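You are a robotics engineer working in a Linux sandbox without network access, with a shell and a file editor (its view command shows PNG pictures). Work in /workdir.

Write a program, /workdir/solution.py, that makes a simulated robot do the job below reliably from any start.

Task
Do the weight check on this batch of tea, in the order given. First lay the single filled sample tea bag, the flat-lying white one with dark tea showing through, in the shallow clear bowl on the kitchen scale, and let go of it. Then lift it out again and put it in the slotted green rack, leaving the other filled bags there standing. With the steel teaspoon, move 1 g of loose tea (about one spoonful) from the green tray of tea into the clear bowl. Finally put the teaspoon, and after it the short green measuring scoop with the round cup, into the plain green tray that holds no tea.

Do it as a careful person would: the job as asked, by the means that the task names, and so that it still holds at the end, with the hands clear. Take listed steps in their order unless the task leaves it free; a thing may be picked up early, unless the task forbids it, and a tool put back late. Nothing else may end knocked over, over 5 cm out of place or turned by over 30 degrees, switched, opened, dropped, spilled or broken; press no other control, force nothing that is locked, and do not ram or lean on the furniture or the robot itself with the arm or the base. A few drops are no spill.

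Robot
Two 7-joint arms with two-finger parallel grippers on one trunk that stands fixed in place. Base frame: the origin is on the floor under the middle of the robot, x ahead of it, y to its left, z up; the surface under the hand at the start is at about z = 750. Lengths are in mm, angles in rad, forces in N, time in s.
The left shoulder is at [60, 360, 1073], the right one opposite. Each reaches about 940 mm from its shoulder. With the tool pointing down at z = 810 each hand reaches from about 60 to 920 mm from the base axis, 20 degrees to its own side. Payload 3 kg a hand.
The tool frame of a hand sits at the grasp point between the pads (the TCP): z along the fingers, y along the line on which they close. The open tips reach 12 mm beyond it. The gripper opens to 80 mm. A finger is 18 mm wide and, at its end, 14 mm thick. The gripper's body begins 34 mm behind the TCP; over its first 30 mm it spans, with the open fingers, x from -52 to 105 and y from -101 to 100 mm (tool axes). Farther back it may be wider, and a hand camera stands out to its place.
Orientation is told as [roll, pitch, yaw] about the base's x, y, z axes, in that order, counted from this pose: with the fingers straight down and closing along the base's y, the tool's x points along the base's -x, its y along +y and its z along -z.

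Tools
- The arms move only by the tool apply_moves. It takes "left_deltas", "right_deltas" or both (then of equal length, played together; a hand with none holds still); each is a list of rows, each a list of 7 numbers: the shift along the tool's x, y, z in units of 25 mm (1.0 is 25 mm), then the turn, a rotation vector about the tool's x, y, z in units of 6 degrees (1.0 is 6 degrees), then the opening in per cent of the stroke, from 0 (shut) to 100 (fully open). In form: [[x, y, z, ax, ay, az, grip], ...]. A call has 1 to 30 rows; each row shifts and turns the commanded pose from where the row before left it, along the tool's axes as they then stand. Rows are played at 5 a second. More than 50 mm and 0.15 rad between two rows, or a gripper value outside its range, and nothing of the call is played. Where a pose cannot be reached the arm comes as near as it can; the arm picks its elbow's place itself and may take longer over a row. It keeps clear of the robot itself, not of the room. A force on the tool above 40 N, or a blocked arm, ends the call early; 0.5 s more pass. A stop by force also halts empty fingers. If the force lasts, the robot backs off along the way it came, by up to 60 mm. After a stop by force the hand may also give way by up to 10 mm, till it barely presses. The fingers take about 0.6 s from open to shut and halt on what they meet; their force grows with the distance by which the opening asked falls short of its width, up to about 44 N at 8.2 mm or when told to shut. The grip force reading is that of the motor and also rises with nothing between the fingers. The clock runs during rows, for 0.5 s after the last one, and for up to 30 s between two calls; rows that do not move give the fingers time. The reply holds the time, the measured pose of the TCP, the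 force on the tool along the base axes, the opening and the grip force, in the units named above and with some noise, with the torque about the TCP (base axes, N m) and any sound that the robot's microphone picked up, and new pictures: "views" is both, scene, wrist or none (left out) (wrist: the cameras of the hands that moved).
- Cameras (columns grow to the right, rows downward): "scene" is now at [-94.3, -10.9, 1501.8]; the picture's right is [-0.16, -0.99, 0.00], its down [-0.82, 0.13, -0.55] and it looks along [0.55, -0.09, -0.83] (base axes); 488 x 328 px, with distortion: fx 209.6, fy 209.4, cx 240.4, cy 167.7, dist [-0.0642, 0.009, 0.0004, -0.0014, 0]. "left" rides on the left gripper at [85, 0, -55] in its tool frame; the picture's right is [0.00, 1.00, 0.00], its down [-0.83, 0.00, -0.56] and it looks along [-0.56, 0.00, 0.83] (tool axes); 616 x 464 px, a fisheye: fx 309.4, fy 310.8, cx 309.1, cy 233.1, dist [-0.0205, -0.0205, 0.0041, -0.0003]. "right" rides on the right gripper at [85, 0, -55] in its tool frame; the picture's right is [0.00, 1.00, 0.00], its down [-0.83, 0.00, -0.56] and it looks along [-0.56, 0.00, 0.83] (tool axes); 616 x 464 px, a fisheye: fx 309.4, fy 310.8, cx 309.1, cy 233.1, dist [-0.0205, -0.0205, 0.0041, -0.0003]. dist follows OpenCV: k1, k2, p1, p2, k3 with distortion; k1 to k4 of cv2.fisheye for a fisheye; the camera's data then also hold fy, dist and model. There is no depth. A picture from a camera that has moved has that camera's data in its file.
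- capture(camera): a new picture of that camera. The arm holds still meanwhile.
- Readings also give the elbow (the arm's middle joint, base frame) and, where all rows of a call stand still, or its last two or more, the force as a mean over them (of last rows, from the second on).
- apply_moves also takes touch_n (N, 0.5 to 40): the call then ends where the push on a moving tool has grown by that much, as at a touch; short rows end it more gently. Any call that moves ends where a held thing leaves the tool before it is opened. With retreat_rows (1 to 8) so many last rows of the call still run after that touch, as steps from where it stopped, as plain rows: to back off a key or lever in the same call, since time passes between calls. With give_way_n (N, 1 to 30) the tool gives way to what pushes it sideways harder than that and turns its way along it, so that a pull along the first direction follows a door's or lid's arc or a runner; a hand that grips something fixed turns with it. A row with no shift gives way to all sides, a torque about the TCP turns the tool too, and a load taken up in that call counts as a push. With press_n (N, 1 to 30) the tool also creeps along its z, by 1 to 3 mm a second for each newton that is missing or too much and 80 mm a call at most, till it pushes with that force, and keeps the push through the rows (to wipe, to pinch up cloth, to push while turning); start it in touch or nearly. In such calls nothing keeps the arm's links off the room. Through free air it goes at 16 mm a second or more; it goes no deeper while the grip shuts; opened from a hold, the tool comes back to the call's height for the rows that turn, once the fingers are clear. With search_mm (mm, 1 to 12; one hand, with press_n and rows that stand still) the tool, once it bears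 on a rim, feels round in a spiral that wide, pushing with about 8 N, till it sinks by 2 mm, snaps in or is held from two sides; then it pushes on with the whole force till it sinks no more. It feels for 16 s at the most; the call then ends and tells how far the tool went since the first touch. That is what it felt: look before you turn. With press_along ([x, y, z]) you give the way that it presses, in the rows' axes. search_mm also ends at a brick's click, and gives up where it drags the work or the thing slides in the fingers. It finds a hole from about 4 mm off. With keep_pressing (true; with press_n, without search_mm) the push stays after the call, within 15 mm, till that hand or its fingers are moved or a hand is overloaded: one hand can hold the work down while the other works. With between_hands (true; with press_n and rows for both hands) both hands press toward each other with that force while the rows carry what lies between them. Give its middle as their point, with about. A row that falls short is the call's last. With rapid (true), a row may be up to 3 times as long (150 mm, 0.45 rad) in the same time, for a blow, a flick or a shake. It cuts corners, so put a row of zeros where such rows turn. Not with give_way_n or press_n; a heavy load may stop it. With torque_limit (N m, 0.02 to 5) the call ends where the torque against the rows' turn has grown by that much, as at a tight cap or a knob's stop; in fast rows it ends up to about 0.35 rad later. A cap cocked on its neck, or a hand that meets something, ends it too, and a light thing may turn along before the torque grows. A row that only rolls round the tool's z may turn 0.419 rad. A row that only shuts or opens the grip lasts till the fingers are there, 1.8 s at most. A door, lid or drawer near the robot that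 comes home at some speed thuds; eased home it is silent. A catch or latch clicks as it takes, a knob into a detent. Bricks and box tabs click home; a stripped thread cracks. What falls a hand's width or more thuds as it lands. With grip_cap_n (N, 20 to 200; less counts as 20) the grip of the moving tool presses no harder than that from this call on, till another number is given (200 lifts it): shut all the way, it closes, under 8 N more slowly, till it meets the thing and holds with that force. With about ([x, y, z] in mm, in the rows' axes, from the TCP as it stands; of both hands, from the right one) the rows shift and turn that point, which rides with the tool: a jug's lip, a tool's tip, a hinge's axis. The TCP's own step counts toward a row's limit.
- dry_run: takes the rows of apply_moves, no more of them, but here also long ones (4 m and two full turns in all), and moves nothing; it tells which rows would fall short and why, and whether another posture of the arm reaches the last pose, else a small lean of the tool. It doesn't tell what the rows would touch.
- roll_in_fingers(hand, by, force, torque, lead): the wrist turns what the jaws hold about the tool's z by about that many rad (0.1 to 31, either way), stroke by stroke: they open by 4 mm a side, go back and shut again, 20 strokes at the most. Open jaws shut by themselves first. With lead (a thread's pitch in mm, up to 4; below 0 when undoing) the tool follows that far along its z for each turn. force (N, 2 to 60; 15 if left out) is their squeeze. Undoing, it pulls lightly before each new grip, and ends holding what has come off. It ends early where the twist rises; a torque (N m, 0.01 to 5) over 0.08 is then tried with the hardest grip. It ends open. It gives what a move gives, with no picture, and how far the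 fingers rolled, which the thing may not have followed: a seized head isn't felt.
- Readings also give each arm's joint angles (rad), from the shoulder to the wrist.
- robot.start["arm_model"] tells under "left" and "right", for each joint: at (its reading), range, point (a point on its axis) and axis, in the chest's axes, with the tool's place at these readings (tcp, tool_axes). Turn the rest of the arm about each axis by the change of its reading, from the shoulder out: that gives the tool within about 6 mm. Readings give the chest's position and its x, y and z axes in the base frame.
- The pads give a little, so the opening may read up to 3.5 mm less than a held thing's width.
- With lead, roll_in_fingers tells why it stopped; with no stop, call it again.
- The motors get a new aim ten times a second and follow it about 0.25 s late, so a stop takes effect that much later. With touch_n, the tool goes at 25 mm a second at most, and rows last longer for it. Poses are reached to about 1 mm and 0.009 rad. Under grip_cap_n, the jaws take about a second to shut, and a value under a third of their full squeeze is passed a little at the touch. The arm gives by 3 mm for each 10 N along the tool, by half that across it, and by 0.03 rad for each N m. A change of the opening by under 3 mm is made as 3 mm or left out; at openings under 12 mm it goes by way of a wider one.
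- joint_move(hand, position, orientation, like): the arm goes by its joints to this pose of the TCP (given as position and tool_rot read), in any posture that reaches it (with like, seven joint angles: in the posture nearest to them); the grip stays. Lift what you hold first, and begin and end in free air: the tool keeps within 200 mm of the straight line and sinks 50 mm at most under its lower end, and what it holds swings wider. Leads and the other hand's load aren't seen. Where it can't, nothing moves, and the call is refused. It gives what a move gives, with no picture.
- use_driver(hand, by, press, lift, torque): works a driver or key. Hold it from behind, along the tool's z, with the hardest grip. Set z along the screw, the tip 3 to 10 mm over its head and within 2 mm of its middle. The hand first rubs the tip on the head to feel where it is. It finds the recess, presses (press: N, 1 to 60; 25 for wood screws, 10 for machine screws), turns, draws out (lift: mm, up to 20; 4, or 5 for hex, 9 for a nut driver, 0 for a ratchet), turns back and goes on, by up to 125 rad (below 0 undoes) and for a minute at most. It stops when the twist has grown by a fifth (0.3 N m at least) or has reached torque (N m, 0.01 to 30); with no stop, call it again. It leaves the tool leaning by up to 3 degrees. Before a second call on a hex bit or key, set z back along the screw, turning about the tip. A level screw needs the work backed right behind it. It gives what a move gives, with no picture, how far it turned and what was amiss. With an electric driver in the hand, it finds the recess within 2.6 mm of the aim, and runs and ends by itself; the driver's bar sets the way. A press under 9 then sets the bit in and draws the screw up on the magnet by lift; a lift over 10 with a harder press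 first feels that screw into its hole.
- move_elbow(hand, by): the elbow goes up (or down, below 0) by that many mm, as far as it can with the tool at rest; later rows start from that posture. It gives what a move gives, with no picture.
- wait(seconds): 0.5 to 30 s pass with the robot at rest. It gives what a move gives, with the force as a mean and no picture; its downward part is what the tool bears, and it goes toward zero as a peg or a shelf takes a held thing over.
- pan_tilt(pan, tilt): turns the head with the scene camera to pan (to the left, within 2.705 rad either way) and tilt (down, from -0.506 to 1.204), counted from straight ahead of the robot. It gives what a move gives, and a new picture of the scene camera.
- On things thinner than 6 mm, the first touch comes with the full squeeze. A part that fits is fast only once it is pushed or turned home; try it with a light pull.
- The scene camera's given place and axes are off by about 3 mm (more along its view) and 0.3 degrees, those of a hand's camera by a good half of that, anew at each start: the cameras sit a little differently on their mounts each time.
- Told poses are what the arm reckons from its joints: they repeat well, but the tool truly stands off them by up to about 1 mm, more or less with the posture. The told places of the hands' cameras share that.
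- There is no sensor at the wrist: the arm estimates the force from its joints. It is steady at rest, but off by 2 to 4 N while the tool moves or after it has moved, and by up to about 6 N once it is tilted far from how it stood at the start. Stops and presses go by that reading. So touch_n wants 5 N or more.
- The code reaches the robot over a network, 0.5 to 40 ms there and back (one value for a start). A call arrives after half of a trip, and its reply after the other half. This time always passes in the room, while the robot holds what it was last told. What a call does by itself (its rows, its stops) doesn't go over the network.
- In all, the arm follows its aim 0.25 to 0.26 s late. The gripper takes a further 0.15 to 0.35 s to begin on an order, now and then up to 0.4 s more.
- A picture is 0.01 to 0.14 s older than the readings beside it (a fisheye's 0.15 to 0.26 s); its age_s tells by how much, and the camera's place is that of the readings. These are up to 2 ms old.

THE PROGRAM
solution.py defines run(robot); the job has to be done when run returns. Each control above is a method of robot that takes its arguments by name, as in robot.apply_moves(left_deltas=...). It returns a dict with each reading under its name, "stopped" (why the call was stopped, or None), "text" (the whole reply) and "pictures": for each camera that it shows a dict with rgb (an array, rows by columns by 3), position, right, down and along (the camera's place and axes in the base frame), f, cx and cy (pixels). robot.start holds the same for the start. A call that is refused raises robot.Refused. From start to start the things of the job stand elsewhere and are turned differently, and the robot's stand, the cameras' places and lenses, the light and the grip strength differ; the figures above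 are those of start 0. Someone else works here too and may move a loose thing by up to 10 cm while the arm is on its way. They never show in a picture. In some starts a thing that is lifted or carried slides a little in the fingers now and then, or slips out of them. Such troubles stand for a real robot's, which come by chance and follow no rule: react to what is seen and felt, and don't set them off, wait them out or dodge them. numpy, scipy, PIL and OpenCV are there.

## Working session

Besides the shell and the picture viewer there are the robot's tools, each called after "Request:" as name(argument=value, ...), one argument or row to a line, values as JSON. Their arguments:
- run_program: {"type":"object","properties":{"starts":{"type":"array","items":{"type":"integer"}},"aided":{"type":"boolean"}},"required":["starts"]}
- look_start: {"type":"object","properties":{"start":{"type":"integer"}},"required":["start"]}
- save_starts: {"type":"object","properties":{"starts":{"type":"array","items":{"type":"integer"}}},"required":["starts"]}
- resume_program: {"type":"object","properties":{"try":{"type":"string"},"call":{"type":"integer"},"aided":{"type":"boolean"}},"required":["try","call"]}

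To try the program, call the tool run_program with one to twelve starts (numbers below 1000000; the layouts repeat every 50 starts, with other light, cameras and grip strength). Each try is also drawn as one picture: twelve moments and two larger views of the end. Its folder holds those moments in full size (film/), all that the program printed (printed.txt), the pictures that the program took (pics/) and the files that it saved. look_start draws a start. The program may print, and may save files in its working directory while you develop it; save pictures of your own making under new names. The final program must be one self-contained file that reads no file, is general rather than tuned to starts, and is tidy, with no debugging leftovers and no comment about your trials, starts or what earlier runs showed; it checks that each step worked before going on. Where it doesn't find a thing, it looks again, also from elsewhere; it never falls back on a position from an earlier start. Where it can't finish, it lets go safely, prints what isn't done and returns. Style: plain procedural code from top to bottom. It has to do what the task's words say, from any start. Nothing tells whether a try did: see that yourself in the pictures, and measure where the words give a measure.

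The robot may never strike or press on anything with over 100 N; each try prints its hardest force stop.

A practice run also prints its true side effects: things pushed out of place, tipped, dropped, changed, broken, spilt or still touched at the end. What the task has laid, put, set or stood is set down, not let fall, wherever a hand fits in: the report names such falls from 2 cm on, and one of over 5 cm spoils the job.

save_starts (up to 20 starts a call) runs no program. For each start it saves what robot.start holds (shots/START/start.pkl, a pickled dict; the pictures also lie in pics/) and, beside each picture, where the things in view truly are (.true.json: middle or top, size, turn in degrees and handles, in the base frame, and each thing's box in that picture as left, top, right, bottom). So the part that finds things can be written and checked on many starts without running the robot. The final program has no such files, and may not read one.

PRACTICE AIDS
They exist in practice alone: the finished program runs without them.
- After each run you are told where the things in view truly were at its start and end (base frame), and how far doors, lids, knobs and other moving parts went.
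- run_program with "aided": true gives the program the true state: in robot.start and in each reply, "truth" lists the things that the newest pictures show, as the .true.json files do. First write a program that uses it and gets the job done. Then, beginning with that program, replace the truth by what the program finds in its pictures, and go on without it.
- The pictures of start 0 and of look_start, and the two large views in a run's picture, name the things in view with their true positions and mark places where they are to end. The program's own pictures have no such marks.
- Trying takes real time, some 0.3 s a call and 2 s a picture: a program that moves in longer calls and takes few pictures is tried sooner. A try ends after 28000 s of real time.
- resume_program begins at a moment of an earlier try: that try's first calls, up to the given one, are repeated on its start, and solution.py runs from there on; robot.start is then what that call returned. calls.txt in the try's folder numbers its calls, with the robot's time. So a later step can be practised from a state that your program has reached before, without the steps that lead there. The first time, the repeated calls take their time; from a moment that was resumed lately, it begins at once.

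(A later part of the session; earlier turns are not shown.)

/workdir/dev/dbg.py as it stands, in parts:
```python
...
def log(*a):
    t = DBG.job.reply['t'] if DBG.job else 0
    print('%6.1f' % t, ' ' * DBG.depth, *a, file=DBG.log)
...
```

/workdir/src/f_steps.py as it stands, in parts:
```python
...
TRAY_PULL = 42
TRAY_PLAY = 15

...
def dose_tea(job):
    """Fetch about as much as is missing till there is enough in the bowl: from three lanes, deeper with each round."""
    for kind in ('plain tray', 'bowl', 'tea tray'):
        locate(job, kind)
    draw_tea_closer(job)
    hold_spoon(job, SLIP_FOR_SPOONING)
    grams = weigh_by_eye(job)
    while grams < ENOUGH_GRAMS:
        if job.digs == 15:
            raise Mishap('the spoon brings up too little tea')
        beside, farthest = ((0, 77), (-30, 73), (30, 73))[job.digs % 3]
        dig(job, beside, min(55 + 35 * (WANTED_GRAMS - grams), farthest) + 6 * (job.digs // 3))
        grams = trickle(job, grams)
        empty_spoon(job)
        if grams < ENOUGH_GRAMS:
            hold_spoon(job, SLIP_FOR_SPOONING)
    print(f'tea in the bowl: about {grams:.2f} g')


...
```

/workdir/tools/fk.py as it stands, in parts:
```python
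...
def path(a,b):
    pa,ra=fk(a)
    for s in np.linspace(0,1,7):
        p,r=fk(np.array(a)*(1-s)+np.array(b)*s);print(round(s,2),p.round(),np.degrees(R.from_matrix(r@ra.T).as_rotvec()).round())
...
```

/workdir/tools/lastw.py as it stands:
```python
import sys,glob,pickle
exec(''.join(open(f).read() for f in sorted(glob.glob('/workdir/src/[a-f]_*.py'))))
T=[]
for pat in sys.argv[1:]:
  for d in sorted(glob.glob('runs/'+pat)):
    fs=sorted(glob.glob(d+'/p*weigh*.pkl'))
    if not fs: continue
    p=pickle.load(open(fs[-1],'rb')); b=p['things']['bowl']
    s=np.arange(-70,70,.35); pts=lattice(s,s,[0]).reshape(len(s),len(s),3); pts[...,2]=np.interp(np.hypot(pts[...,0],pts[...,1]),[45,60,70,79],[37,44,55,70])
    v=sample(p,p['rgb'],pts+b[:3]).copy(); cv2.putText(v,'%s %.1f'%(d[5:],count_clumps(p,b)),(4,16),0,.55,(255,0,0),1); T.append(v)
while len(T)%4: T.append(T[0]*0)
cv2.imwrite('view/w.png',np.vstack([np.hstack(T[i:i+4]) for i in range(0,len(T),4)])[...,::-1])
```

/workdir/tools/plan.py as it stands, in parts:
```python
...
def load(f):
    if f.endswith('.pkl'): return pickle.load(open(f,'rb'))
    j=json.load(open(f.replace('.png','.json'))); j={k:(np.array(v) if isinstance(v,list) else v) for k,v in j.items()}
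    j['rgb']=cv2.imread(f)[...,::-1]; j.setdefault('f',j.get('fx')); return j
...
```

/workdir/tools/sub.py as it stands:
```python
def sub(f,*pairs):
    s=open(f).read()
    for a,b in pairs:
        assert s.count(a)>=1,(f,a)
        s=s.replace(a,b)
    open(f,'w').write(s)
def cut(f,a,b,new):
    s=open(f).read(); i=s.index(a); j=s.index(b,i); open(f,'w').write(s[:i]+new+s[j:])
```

```bash
cd /workdir; for s in 46 96 146 77; do echo == $s; grep -E "drag|dig |weigh_by|!!|measure_spoon|park_spoon" runs/088_start$s/log.txt | cut -c1-130 | grep -v "hand \[" | awk '{printf "%s | ", $0} NR%3==0{print ""}' | sed 's/  */ /g' | head -40; echo; done
```

```text
== 46
 207.7 drag tea tray .. [[-57. -0.6] | 241.4 measure_spoon -> [1.9 0.4 0.3] p37 truetilt 1 mytilt -0.0 open 5.8 | 246.5 weigh_by_eye -> 0.00 clumps 0.0 p38 | 
 256.0 dig 0 77 -> None | 263.8 weigh_by_eye -> 0.08 clumps 1.0 p39 | 272.0 weigh_by_eye -> 0.17 clumps 2.0 p40 | 
 281.0 weigh_by_eye -> 0.17 clumps 2.0 p41 | 290.4 weigh_by_eye -> 0.25 clumps 3.0 p42 | 299.5 weigh_by_eye -> 0.25 clumps 3.0 p43 | 
 309.5 weigh_by_eye -> 0.50 clumps 6.0 p44 | 319.6 weigh_by_eye -> 0.50 clumps 6.0 p45 | 334.5 measure_spoon -> [ 3.1 0.1 -0.1] p46 truetilt 1 mytilt -0.1 open 5.8 | 
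 347.2 dig -30 72.36 -> None | 354.5 weigh_by_eye -> 0.50 clumps 6.0 p47 | 362.1 weigh_by_eye -> 0.50 clumps 6.0 p48 | 
 370.5 weigh_by_eye -> 0.50 clumps 6.0 p49 | 378.9 weigh_by_eye -> 0.50 clumps 6.0 p50 | 387.3 weigh_by_eye -> 0.50 clumps 6.0 p51 | 
 396.3 weigh_by_eye -> 0.67 clumps 8.0 p52 | 405.5 weigh_by_eye -> 0.67 clumps 8.0 p53 | 416.2 weigh_by_eye -> 0.67 clumps 8.0 p54 | 
 428.1 weigh_by_eye -> 0.67 clumps 8.0 p55 | 438.2 weigh_by_eye -> 0.67 clumps 8.0 p56 | 454.7 measure_spoon -> [4.7 0.2 2.4] p57 truetilt 2 mytilt -0.1 open 6.1 | 
 465.8 dig 30 66.48 -> None | 473.3 weigh_by_eye -> 0.67 clumps 8.0 p58 | 481.1 weigh_by_eye -> 0.67 clumps 8.0 p59 | 
 489.5 weigh_by_eye -> 0.67 clumps 8.0 p60 | 497.9 weigh_by_eye -> 0.67 clumps 8.0 p61 | 506.3 weigh_by_eye -> 0.67 clumps 8.0 p62 | 
 515.2 weigh_by_eye -> 0.76 clumps 9.0 p63 | 524.6 weigh_by_eye -> 1.01 clumps 12.0 p64 | 540.8 measure_spoon -> [5.6 0.1 3.2] p65 truetilt 3 mytilt -0.4 open 6.1 | 

== 96
 208.5 drag tea tray .. [[-57. -1.3] | 235.3 pick_up spoon .. !! Mishap('stopped in row 7 (right hand): the held thing left the tool; the commanded pose is now the me | 279.2 measure_spoon -> [ 1.6 3.2 10.2] p43 truetilt 7 mytilt 2.9 open 5.5 | 
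 284.4 weigh_by_eye -> 0.00 clumps 0.0 p44 | 294.3 dig 0 77 -> None | 302.2 weigh_by_eye -> 0.00 clumps 0.0 p45 | 
 310.4 weigh_by_eye -> 0.00 clumps 0.0 p46 | 320.9 weigh_by_eye -> 0.08 clumps 1.0 p47 | 330.4 weigh_by_eye -> 0.08 clumps 1.0 p48 | 
 341.1 weigh_by_eye -> 0.17 clumps 2.0 p49 | 352.0 weigh_by_eye -> 0.17 clumps 2.0 p50 | 367.2 measure_spoon -> [-2.1 11.2 -4.8] p51 truetilt 6 mytilt 7.9 open 5.5 | 
 373.6 park_spoon -> None | 404.2 measure_spoon -> [-0.2 0. 1.9] p55 truetilt 4 mytilt 0.2 open 6.0 | 417.2 dig -30 73 -> None | 
 424.9 weigh_by_eye -> 0.17 clumps 2.0 p56 | 433.0 weigh_by_eye -> 0.17 clumps 2.0 p57 | 441.5 weigh_by_eye -> 0.17 clumps 2.0 p58 | 
 450.4 weigh_by_eye -> 0.34 clumps 4.0 p59 | 459.4 weigh_by_eye -> 0.42 clumps 5.0 p60 | 468.6 weigh_by_eye -> 0.50 clumps 6.0 p61 | 
 484.6 measure_spoon -> [-11.2 16.1 1.5] p62 truetilt 11 mytilt 16.0 open 4.9 | 491.4 park_spoon -> None | 519.6 pick_up spoon .. !! Mishap('stopped in row 5 (right hand): the held thing left the tool; the commanded pose is now the me | 
 560.9 pick_up spoon .. !! Mishap('stopped in row 5 (right hand): the held thing left the tool; the commanded pose is now the me | 610.0 measure_spoon -> [-0.2 3.8 11.4] p78 truetilt 10 mytilt 3.9 open 5.5 | 615.1 weigh_by_eye -> 0.50 clumps 6.0 p79 | 
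 624.5 dig 30 72.36 -> None | 631.8 weigh_by_eye -> 0.50 clumps 6.0 p80 | 639.5 weigh_by_eye -> 0.50 clumps 6.0 p81 | 
 647.9 weigh_by_eye -> 0.50 clumps 6.0 p82 | 656.5 weigh_by_eye -> 0.50 clumps 6.0 p83 | 665.3 weigh_by_eye -> 0.50 clumps 6.0 p84 | 
 674.1 weigh_by_eye -> 0.50 clumps 6.0 p85 | 683.5 weigh_by_eye -> 0.50 clumps 6.0 p86 | 692.9 weigh_by_eye -> 0.50 clumps 6.0 p87 | 
 702.5 weigh_by_eye -> 0.50 clumps 6.0 p88 | 712.5 weigh_by_eye -> 0.50 clumps 6.0 p89 | 729.2 measure_spoon -> [-0. 9.5 -4.7] p90 truetilt 4 mytilt 5.9 open 5.7 | 
 740.7 dig 0 78.36 -> None | 748.7 weigh_by_eye -> 0.50 clumps 6.0 p91 | 758.7 weigh_by_eye -> 0.50 clumps 6.0 p92 | 
 768.0 weigh_by_eye -> 0.59 clumps 7.0 p93 | 777.2 weigh_by_eye -> 0.76 clumps 9.0 p94 | 787.2 weigh_by_eye -> 0.76 clumps 9.0 p95 | 
 796.0 weigh_by_eye -> 0.76 clumps 9.0 p96 | 812.1 measure_spoon -> [-14.1 34. -4.4] p97 truetilt 21 mytilt 24.8 open 4.7 | 818.5 park_spoon -> None | 
 854.2 measure_spoon -> [-0.8 0.4 -1.7] p101 truetilt 1 mytilt 0.1 open 6.0 | 867.0 dig -30 69.54 -> None | 874.5 weigh_by_eye -> 0.76 clumps 9.0 p102 | 
 882.3 weigh_by_eye -> 0.76 clumps 9.0 p103 | 892.3 weigh_by_eye -> 0.76 clumps 9.0 p104 | 900.7 weigh_by_eye -> 0.76 clumps 9.0 p105 | 
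 910.8 weigh_by_eye -> 0.76 clumps 9.0 p106 | 919.7 weigh_by_eye -> 0.76 clumps 9.0 p107 | 929.2 weigh_by_eye -> 0.76 clumps 9.0 p108 | 
 939.3 weigh_by_eye -> 0.76 clumps 9.0 p109 | 949.0 weigh_by_eye -> 0.76 clumps 9.0 p110 | 960.5 weigh_by_eye -> 0.76 clumps 9.0 p111 | 
 976.8 measure_spoon -> [-12. 15.9 -5.2] p112 truetilt 12 mytilt 15.7 open 4.9 | 983.4 park_spoon -> None | 1013.1 measure_spoon -> [-0.3 0.3 -1.4] p116 truetilt 0 mytilt 0.2 open 6.0 | 
1025.6 dig 30 69.54 -> None | 1034.4 weigh_by_eye -> 0.84 clumps 10.0 p117 | 1043.0 weigh_by_eye -> 0.84 clumps 10.0 p118 | 
1053.0 weigh_by_eye -> 0.84 clumps 10.0 p119 | 1062.1 weigh_by_eye -> 0.84 clumps 10.0 p120 | 1072.8 weigh_by_eye -> 0.84 clumps 10.0 p121 | 
1081.7 weigh_by_eye -> 0.84 clumps 10.0 p122 | 1098.7 measure_spoon -> [-13. 15.7 -1.5] p123 truetilt 10 mytilt 15.5 open 4.7 | 1106.1 park_spoon -> None | 
1143.9 measure_spoon -> [-0.8 0.7 -0.4] p127 truetilt 1 mytilt 0.9 open 6.0 | 1156.3 dig 0 72.60 -> None | 1163.6 weigh_by_eye -> 0.84 clumps 10.0 p128 | 
1172.8 weigh_by_eye -> 0.84 clumps 10.0 p129 | 1181.2 weigh_by_eye -> 0.84 clumps 10.0 p130 | 1190.0 weigh_by_eye -> 0.84 clumps 10.0 p131 | 
1200.0 weigh_by_eye -> 0.84 clumps 10.0 p132 | 1208.8 weigh_by_eye -> 0.84 clumps 10.0 p133 | 1226.4 measure_spoon -> [-12. 15.2 -0.4] p134 truetilt 12 mytilt 14.6 open 5.2 | 
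1233.1 park_spoon -> None | 1262.4 measure_spoon -> [-0.2 1. -0.5] p138 truetilt 1 mytilt 1.3 open 6.0 | 1275.2 dig -30 72.60 -> None | 
1282.4 weigh_by_eye -> 0.92 clumps 11.0 p139 | 1291.6 weigh_by_eye -> 0.92 clumps 11.0 p140 | 1300.0 weigh_by_eye -> 1.01 clumps 12.0 p141 | 
1316.1 measure_spoon -> [-9.3 13.9 -3.1] p142 truetilt 10 mytilt 12.6 open 5.5 | 1322.6 park_spoon -> None | 1352.3 measure_spoon -> [ 0. 0.6 -2.6] p146 truetilt 1 mytilt 0.9 open 6.0 | 

== 146
 207.9 drag tea tray .. [[-57. -1.2] | 242.1 measure_spoon -> [ 0.9 0.6 -0.6] p37 truetilt 1 mytilt 0.6 open 6.1 | 246.8 weigh_by_eye -> 0.00 clumps 0.0 p38 | 
 256.6 dig 0 77 -> None | 264.4 weigh_by_eye -> 0.17 clumps 2.0 p39 | 272.6 weigh_by_eye -> 0.17 clumps 2.0 p40 | 
 281.5 weigh_by_eye -> 0.17 clumps 2.0 p41 | 290.8 weigh_by_eye -> 0.25 clumps 3.0 p42 | 299.8 weigh_by_eye -> 0.25 clumps 3.0 p43 | 
 309.5 weigh_by_eye -> 0.34 clumps 4.0 p44 | 319.6 weigh_by_eye -> 0.34 clumps 4.0 p45 | 334.6 measure_spoon -> [ 2.2 0.7 -2.4] p46 truetilt 1 mytilt 0.2 open 5.7 | 
 347.2 dig -30 73 -> None | 355.2 weigh_by_eye -> 0.34 clumps 4.0 p47 | 362.8 weigh_by_eye -> 0.34 clumps 4.0 p48 | 
 371.2 weigh_by_eye -> 0.34 clumps 4.0 p49 | 379.8 weigh_by_eye -> 0.42 clumps 5.0 p50 | 388.4 weigh_by_eye -> 0.42 clumps 5.0 p51 | 
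 397.4 weigh_by_eye -> 0.42 clumps 5.0 p52 | 406.6 weigh_by_eye -> 0.42 clumps 5.0 p53 | 415.9 weigh_by_eye -> 0.42 clumps 5.0 p54 | 
 425.5 weigh_by_eye -> 0.42 clumps 5.0 p55 | 435.8 weigh_by_eye -> 0.42 clumps 5.0 p56 | 450.6 measure_spoon -> [ 3.7 0.5 -1.6] p57 truetilt 1 mytilt -0.0 open 5.7 | 
 462.2 dig 30 73 -> None | 469.5 weigh_by_eye -> 0.42 clumps 5.0 p58 | 477.5 weigh_by_eye -> 0.50 clumps 6.0 p59 | 
 485.9 weigh_by_eye -> 0.50 clumps 6.0 p60 | 494.3 weigh_by_eye -> 0.50 clumps 6.0 p61 | 502.7 weigh_by_eye -> 0.59 clumps 7.0 p62 | 
 511.5 weigh_by_eye -> 0.59 clumps 7.0 p63 | 520.8 weigh_by_eye -> 0.59 clumps 7.0 p64 | 530.0 weigh_by_eye -> 0.59 clumps 7.0 p65 | 
 541.2 weigh_by_eye -> 0.59 clumps 7.0 p66 | 551.9 weigh_by_eye -> 0.59 clumps 7.0 p67 | 567.6 measure_spoon -> [5.2 0.5 0.8] p68 truetilt 2 mytilt 0.3 open 6.1 | 
 579.5 dig 0 75.42 -> None | 587.0 weigh_by_eye -> 0.59 clumps 7.0 p69 | 594.7 weigh_by_eye -> 0.59 clumps 7.0 p70 | 
 603.1 weigh_by_eye -> 0.59 clumps 7.0 p71 | 611.8 weigh_by_eye -> 0.59 clumps 7.0 p72 | 620.4 weigh_by_eye -> 0.59 clumps 7.0 p73 | 
 630.0 weigh_by_eye -> 0.59 clumps 7.0 p74 | 640.1 weigh_by_eye -> 0.76 clumps 9.0 p75 | 650.1 weigh_by_eye -> 0.76 clumps 9.0 p76 | 
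 660.0 weigh_by_eye -> 0.76 clumps 9.0 p77 | 670.0 weigh_by_eye -> 0.76 clumps 9.0 p78 | 685.0 measure_spoon -> [ 6.5 0.3 -0.4] p79 truetilt 3 mytilt -0.1 open 6.1 | 
 691.1 park_spoon -> None | 720.8 measure_spoon -> [ 0. 1.1 -0.9] p83 truetilt 1 mytilt 1.3 open 6.1 | 733.8 dig -30 69.54 -> None | 
 741.2 weigh_by_eye -> 0.76 clumps 9.0 p84 | 751.1 weigh_by_eye -> 0.76 clumps 9.0 p85 | 761.0 weigh_by_eye -> 0.76 clumps 9.0 p86 | 
 770.3 weigh_by_eye -> 0.76 clumps 9.0 p87 | 779.6 weigh_by_eye -> 0.76 clumps 9.0 p88 | 788.6 weigh_by_eye -> 0.76 clumps 9.0 p89 | 
 798.6 weigh_by_eye -> 0.76 clumps 9.0 p90 | 809.4 weigh_by_eye -> 0.76 clumps 9.0 p91 | 819.0 weigh_by_eye -> 0.76 clumps 9.0 p92 | 
 829.2 weigh_by_eye -> 0.76 clumps 9.0 p93 | 843.6 measure_spoon -> [ 1.7 0.8 -0.1] p94 truetilt 1 mytilt -0.1 open 5.7 | 855.2 dig 30 69.54 -> None | 
 862.5 weigh_by_eye -> 0.76 clumps 9.0 p95 | 870.1 weigh_by_eye -> 0.76 clumps 9.0 p96 | 878.5 weigh_by_eye -> 0.76 clumps 9.0 p97 | 
 887.0 weigh_by_eye -> 0.76 clumps 9.0 p98 | 895.8 weigh_by_eye -> 0.76 clumps 9.0 p99 | 905.1 weigh_by_eye -> 0.76 clumps 9.0 p100 | 
 914.5 weigh_by_eye -> 0.76 clumps 9.0 p101 | 923.7 weigh_by_eye -> 0.76 clumps 9.0 p102 | 933.4 weigh_by_eye -> 0.76 clumps 9.0 p103 | 
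 944.3 weigh_by_eye -> 0.76 clumps 9.0 p104 | 960.0 measure_spoon -> [ 3.4 0.9 -1.3] p105 truetilt 2 mytilt 0.3 open 5.7 | 971.2 dig 0 75.54 -> None | 
 978.5 weigh_by_eye -> 0.76 clumps 9.0 p106 | 986.1 weigh_by_eye -> 0.76 clumps 9.0 p107 | 994.5 weigh_by_eye -> 0.76 clumps 9.0 p108 | 
1002.9 weigh_by_eye -> 0.76 clumps 9.0 p109 | 1011.4 weigh_by_eye -> 0.76 clumps 9.0 p110 | 1020.2 weigh_by_eye -> 0.76 clumps 9.0 p111 | 
1029.4 weigh_by_eye -> 0.76 clumps 9.0 p112 | 1038.6 weigh_by_eye -> 0.76 clumps 9.0 p113 | 1048.2 weigh_by_eye -> 0.76 clumps 9.0 p114 | 
1058.2 weigh_by_eye -> 0.76 clumps 9.0 p115 | 1073.4 measure_spoon -> [4.9 0.7 0.6] p116 truetilt 2 mytilt 0.2 open 6.1 | 1086.0 dig -30 75.54 -> None | 
1093.3 weigh_by_eye -> 0.76 clumps 9.0 p117 | 1100.9 weigh_by_eye -> 0.76 clumps 9.0 p118 | 1109.4 weigh_by_eye -> 0.76 clumps 9.0 p119 | 
1117.8 weigh_by_eye -> 0.76 clumps 9.0 p120 | 1126.2 weigh_by_eye -> 0.76 clumps 9.0 p121 | 1135.3 weigh_by_eye -> 0.76 clumps 9.0 p122 | 
1144.6 weigh_by_eye -> 0.76 clumps 9.0 p123 | 1153.8 weigh_by_eye -> 0.76 clumps 9.0 p124 | 1163.5 weigh_by_eye -> 0.76 clumps 9.0 p125 | 
1173.6 weigh_by_eye -> 0.76 clumps 9.0 p126 | 1188.8 measure_spoon -> [6.5 0.6 0.1] p127 truetilt 3 mytilt -0.0 open 5.7 | 1199.9 dig 30 75.54 -> None | 
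1207.2 weigh_by_eye -> 0.76 clumps 9.0 p128 | 1214.8 weigh_by_eye -> 0.76 clumps 9.0 p129 | 1223.3 weigh_by_eye -> 0.76 clumps 9.0 p130 | 
1231.9 weigh_by_eye -> 0.76 clumps 9.0 p131 | 1240.4 weigh_by_eye -> 0.76 clumps 9.0 p132 | 1249.2 weigh_by_eye -> 0.76 clumps 9.0 p133 | 
1258.4 weigh_by_eye -> 0.76 clumps 9.0 p134 | 1267.7 weigh_by_eye -> 0.76 clumps 9.0 p135 | 1277.3 weigh_by_eye -> 0.84 clumps 10.0 p136 | 
1287.5 weigh_by_eye -> 0.84 clumps 10.0 p137 | 1302.4 measure_spoon -> [8.3 0.7 5.2] p138 truetilt 4 mytilt 0.3 open 6.1 | 1308.8 park_spoon -> None | 
1339.4 measure_spoon -> [-0. 1.3 0.9] p142 truetilt 4 mytilt 1.3 open 6.1 | 1352.2 dig 0 78.60 -> None | 1359.5 weigh_by_eye -> 0.84 clumps 10.0 p143 | 
1367.1 weigh_by_eye -> 0.84 clumps 10.0 p144 | 1375.6 weigh_by_eye -> 0.84 clumps 10.0 p145 | 1384.1 weigh_by_eye -> 0.84 clumps 10.0 p146 | 
1392.6 weigh_by_eye -> 0.84 clumps 10.0 p147 | 1401.6 weigh_by_eye -> 0.84 clumps 10.0 p148 | 1410.9 weigh_by_eye -> 0.84 clumps 10.0 p149 | 

== 77
 229.4 park_spoon -> None | 253.8 measure_spoon -> [-0.1 0.4 5.7] p38 truetilt 5 mytilt 0.0 open 6.2 | 259.0 weigh_by_eye -> 0.00 clumps 0.0 p39 | 
 269.1 dig 0 77 -> None | 277.6 weigh_by_eye -> 0.17 clumps 2.0 p40 | 286.5 weigh_by_eye -> 0.42 clumps 5.0 p41 | 
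 295.7 weigh_by_eye -> 0.42 clumps 5.0 p42 | 305.6 weigh_by_eye -> 0.42 clumps 5.0 p43 | 315.2 weigh_by_eye -> 0.50 clumps 6.0 p44 | 
 324.9 weigh_by_eye -> 0.50 clumps 6.0 p45 | 335.6 weigh_by_eye -> 0.50 clumps 6.0 p46 | 345.6 weigh_by_eye -> 0.50 clumps 6.0 p47 | 
 360.1 measure_spoon -> [-9.7 25.6 -1. ] p48 truetilt 21 mytilt 25.2 open 5.5 | 366.6 park_spoon -> None | 396.5 measure_spoon -> [-0.6 0.4 -2.3] p52 truetilt 1 mytilt 0.8 open 6.2 | 
 408.8 dig -30 72.36 -> None | 416.8 weigh_by_eye -> 0.84 clumps 10.0 p53 | 425.6 weigh_by_eye -> 0.84 clumps 10.0 p54 | 
 434.7 weigh_by_eye -> 0.84 clumps 10.0 p55 | 444.1 weigh_by_eye -> 1.09 clumps 13.0 p56 | 459.6 measure_spoon -> [-6.1 20.7 0.8] p57 truetilt 18 mytilt 20.4 open 5.9 | 
```

```bash
cd /workdir; python3 - <<'E'
import glob,pickle,numpy as np
for s in (46,96,146):
    last=None
    for f in sorted(glob.glob(f'runs/088_start{s}/p*.pkl')):
        p=pickle.load(open(f,'rb'))
        for t in p['truth'] or []:
            if t['name']=='tea tray':
                c=np.array([*t['centre'][:2],t.get('yaw',0)])
                if last is None or np.abs(c-last).max()>0.7:
                    print(s,f.split('/')[-1],c.round(1),'mine',p['things'].get('tea tray',np.zeros(4)).round(1)); last=c
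    print(s,'digs',open(f'runs/088_start{s}/log.txt').read().count(' dig '))
E
python3 tools/lastw.py 'runs/088_*'; ls runs/088_start146/*.pkl | tail -22 | xargs -n1 basename | tr '\n' ' '
```

```text
46 p001_survey.pkl [ 936. -260.    1.] mine [0. 0. 0. 0.]
46 p033_locate.pkl [ 894. -261.    0.] mine [ 883.2 -258.3  750.   -89.5]
46 digs 3
96 p001_survey.pkl [ 936. -260.    1.] mine [0. 0. 0. 0.]
96 p033_locate.pkl [ 892. -260.    2.] mine [ 882.7 -263.8  750.   -88.9]
96 p102_weigh_by_eye.pkl [ 891. -261.    2.] mine [ 891.  -262.4  750.   -88.3]
96 digs 8
146 p001_survey.pkl [ 936. -260.    0.] mine [0. 0. 0. 0.]
146 p033_locate.pkl [ 891. -261.    1.] mine [ 882.2 -263.9  750.   -88.8]
146 digs 11
p150_weigh_by_eye.pkl p151_weigh_by_eye.pkl p152_weigh_by_eye.pkl p153_measure_spoon.pkl p154_weigh_by_eye.pkl p155_weigh_by_eye.pkl p156_weigh_by_eye.pkl p157_weigh_by_eye.pkl p158_weigh_by_eye.pkl p159_weigh_by_eye.pkl p160_weigh_by_eye.pkl p161_weigh_by_eye.pkl p162_weigh_by_eye.pkl p163_weigh_by_eye.pkl p164_measure_spoon.pkl p165_put_in.pkl p166_locate.pkl p167_locate.pkl p168_locate.pkl p169_approach.pkl p170_put_in.pkl p171_locate.pkl Traceback (most recent call last):
  File "/workdir/tools/lastw.py", line 12, in <module>
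    cv2.imwrite('view/w.png',np.vstack([np.hstack(T[i:i+4]) for i in range(0,len(T),4)])[...,::-1])
                             ~~~~~~~~~^^^^^^^^^^^^^^^^^^^^^^^^^^^^^^^^^^^^^^^^^^^^^^^^^^
    return _nx.concatenate(arrs, 0, dtype=dtype, casting=casting)
           ~~~~~~~~~~~~~~~^^^^^^^^^^^^^^^^^^^^^^^^^^^^^^^^^^^^^^^
ValueError: need at least one array to concatenate
```

```bash
cd /workdir; python3 - <<'E'
import sys; sys.path.insert(0,'tools')
from sub import sub
sub('src/f_steps.py',("TRAY_PLAY = 15","TRAY_PLAY = 14"),("job.digs == 15","job.digs == 18"))
E
tools/build.sh; awk 'length>120' solution.py; cp solution.py dev/solution_clean_v4.py; grep -n "truth\|pickle\|open(\|DBG" solution.py; python3 -m pyflakes solution.py 2>&1 | head; diff dev/solution_clean_v3.py solution.py
```

```text
1326 solution.py
python3.13: No module named pyflakes
645a646
> TRAY_DRAGS = grips([(0, -40, 70)], (90, -90), (-15, 15, -20, 20), (0,), 80, 200)
1054a1056,1058
> # How far the tea tray may be drawn from its place, and how far the fingers go before they meet its wall.
> TRAY_PULL = 42
> TRAY_PLAY = 14
1074a1079,1092
> def draw_tea_closer(job):
>     """If the tea tray stands crosswise and far off, hook the fingers behind its near wall and draw it in a little."""
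>     tray, others, pull = job.things['tea tray'], without(job.things, 'tea tray'), 0
>     inward, rim = turn(tray[3]) @ [0, -1, 0], placed(tray, trace(oblong(290, 150, 50), 10)[0])
>     while job.drawn + pull < TRAY_PULL and headroom(others, rim + pull * inward, 2) > 0:
>         pull += 1
>     if (SHOULDER - tray[:3]) @ inward > 850 and pull > 5:
>         try:
>             drag(job, 'tea tray', TRAY_DRAGS, np.outer([TRAY_PLAY + pull, TRAY_PLAY + pull - 6], inward[:2]))
>             locate(job, 'tea tray')
>         finally:
>             job.drawn += np.linalg.norm(job.things['tea tray'][:2] - tray[:2])
> 
> 
1107c1125
<     for aside, slant in itertools.product({beside, beside / 2, 0}, range(-40, 41, 5)):
---
>     for aside, slant in itertools.product(range(-30, 31, 15), range(-40, 41, 5)):
1173a1192
>     draw_tea_closer(job)
1177c1196
<         if job.digs == 15:
---
>         if job.digs == 18:
1243a1263
>         drawn=0.0,                             # how far the tea tray has been drawn in
```

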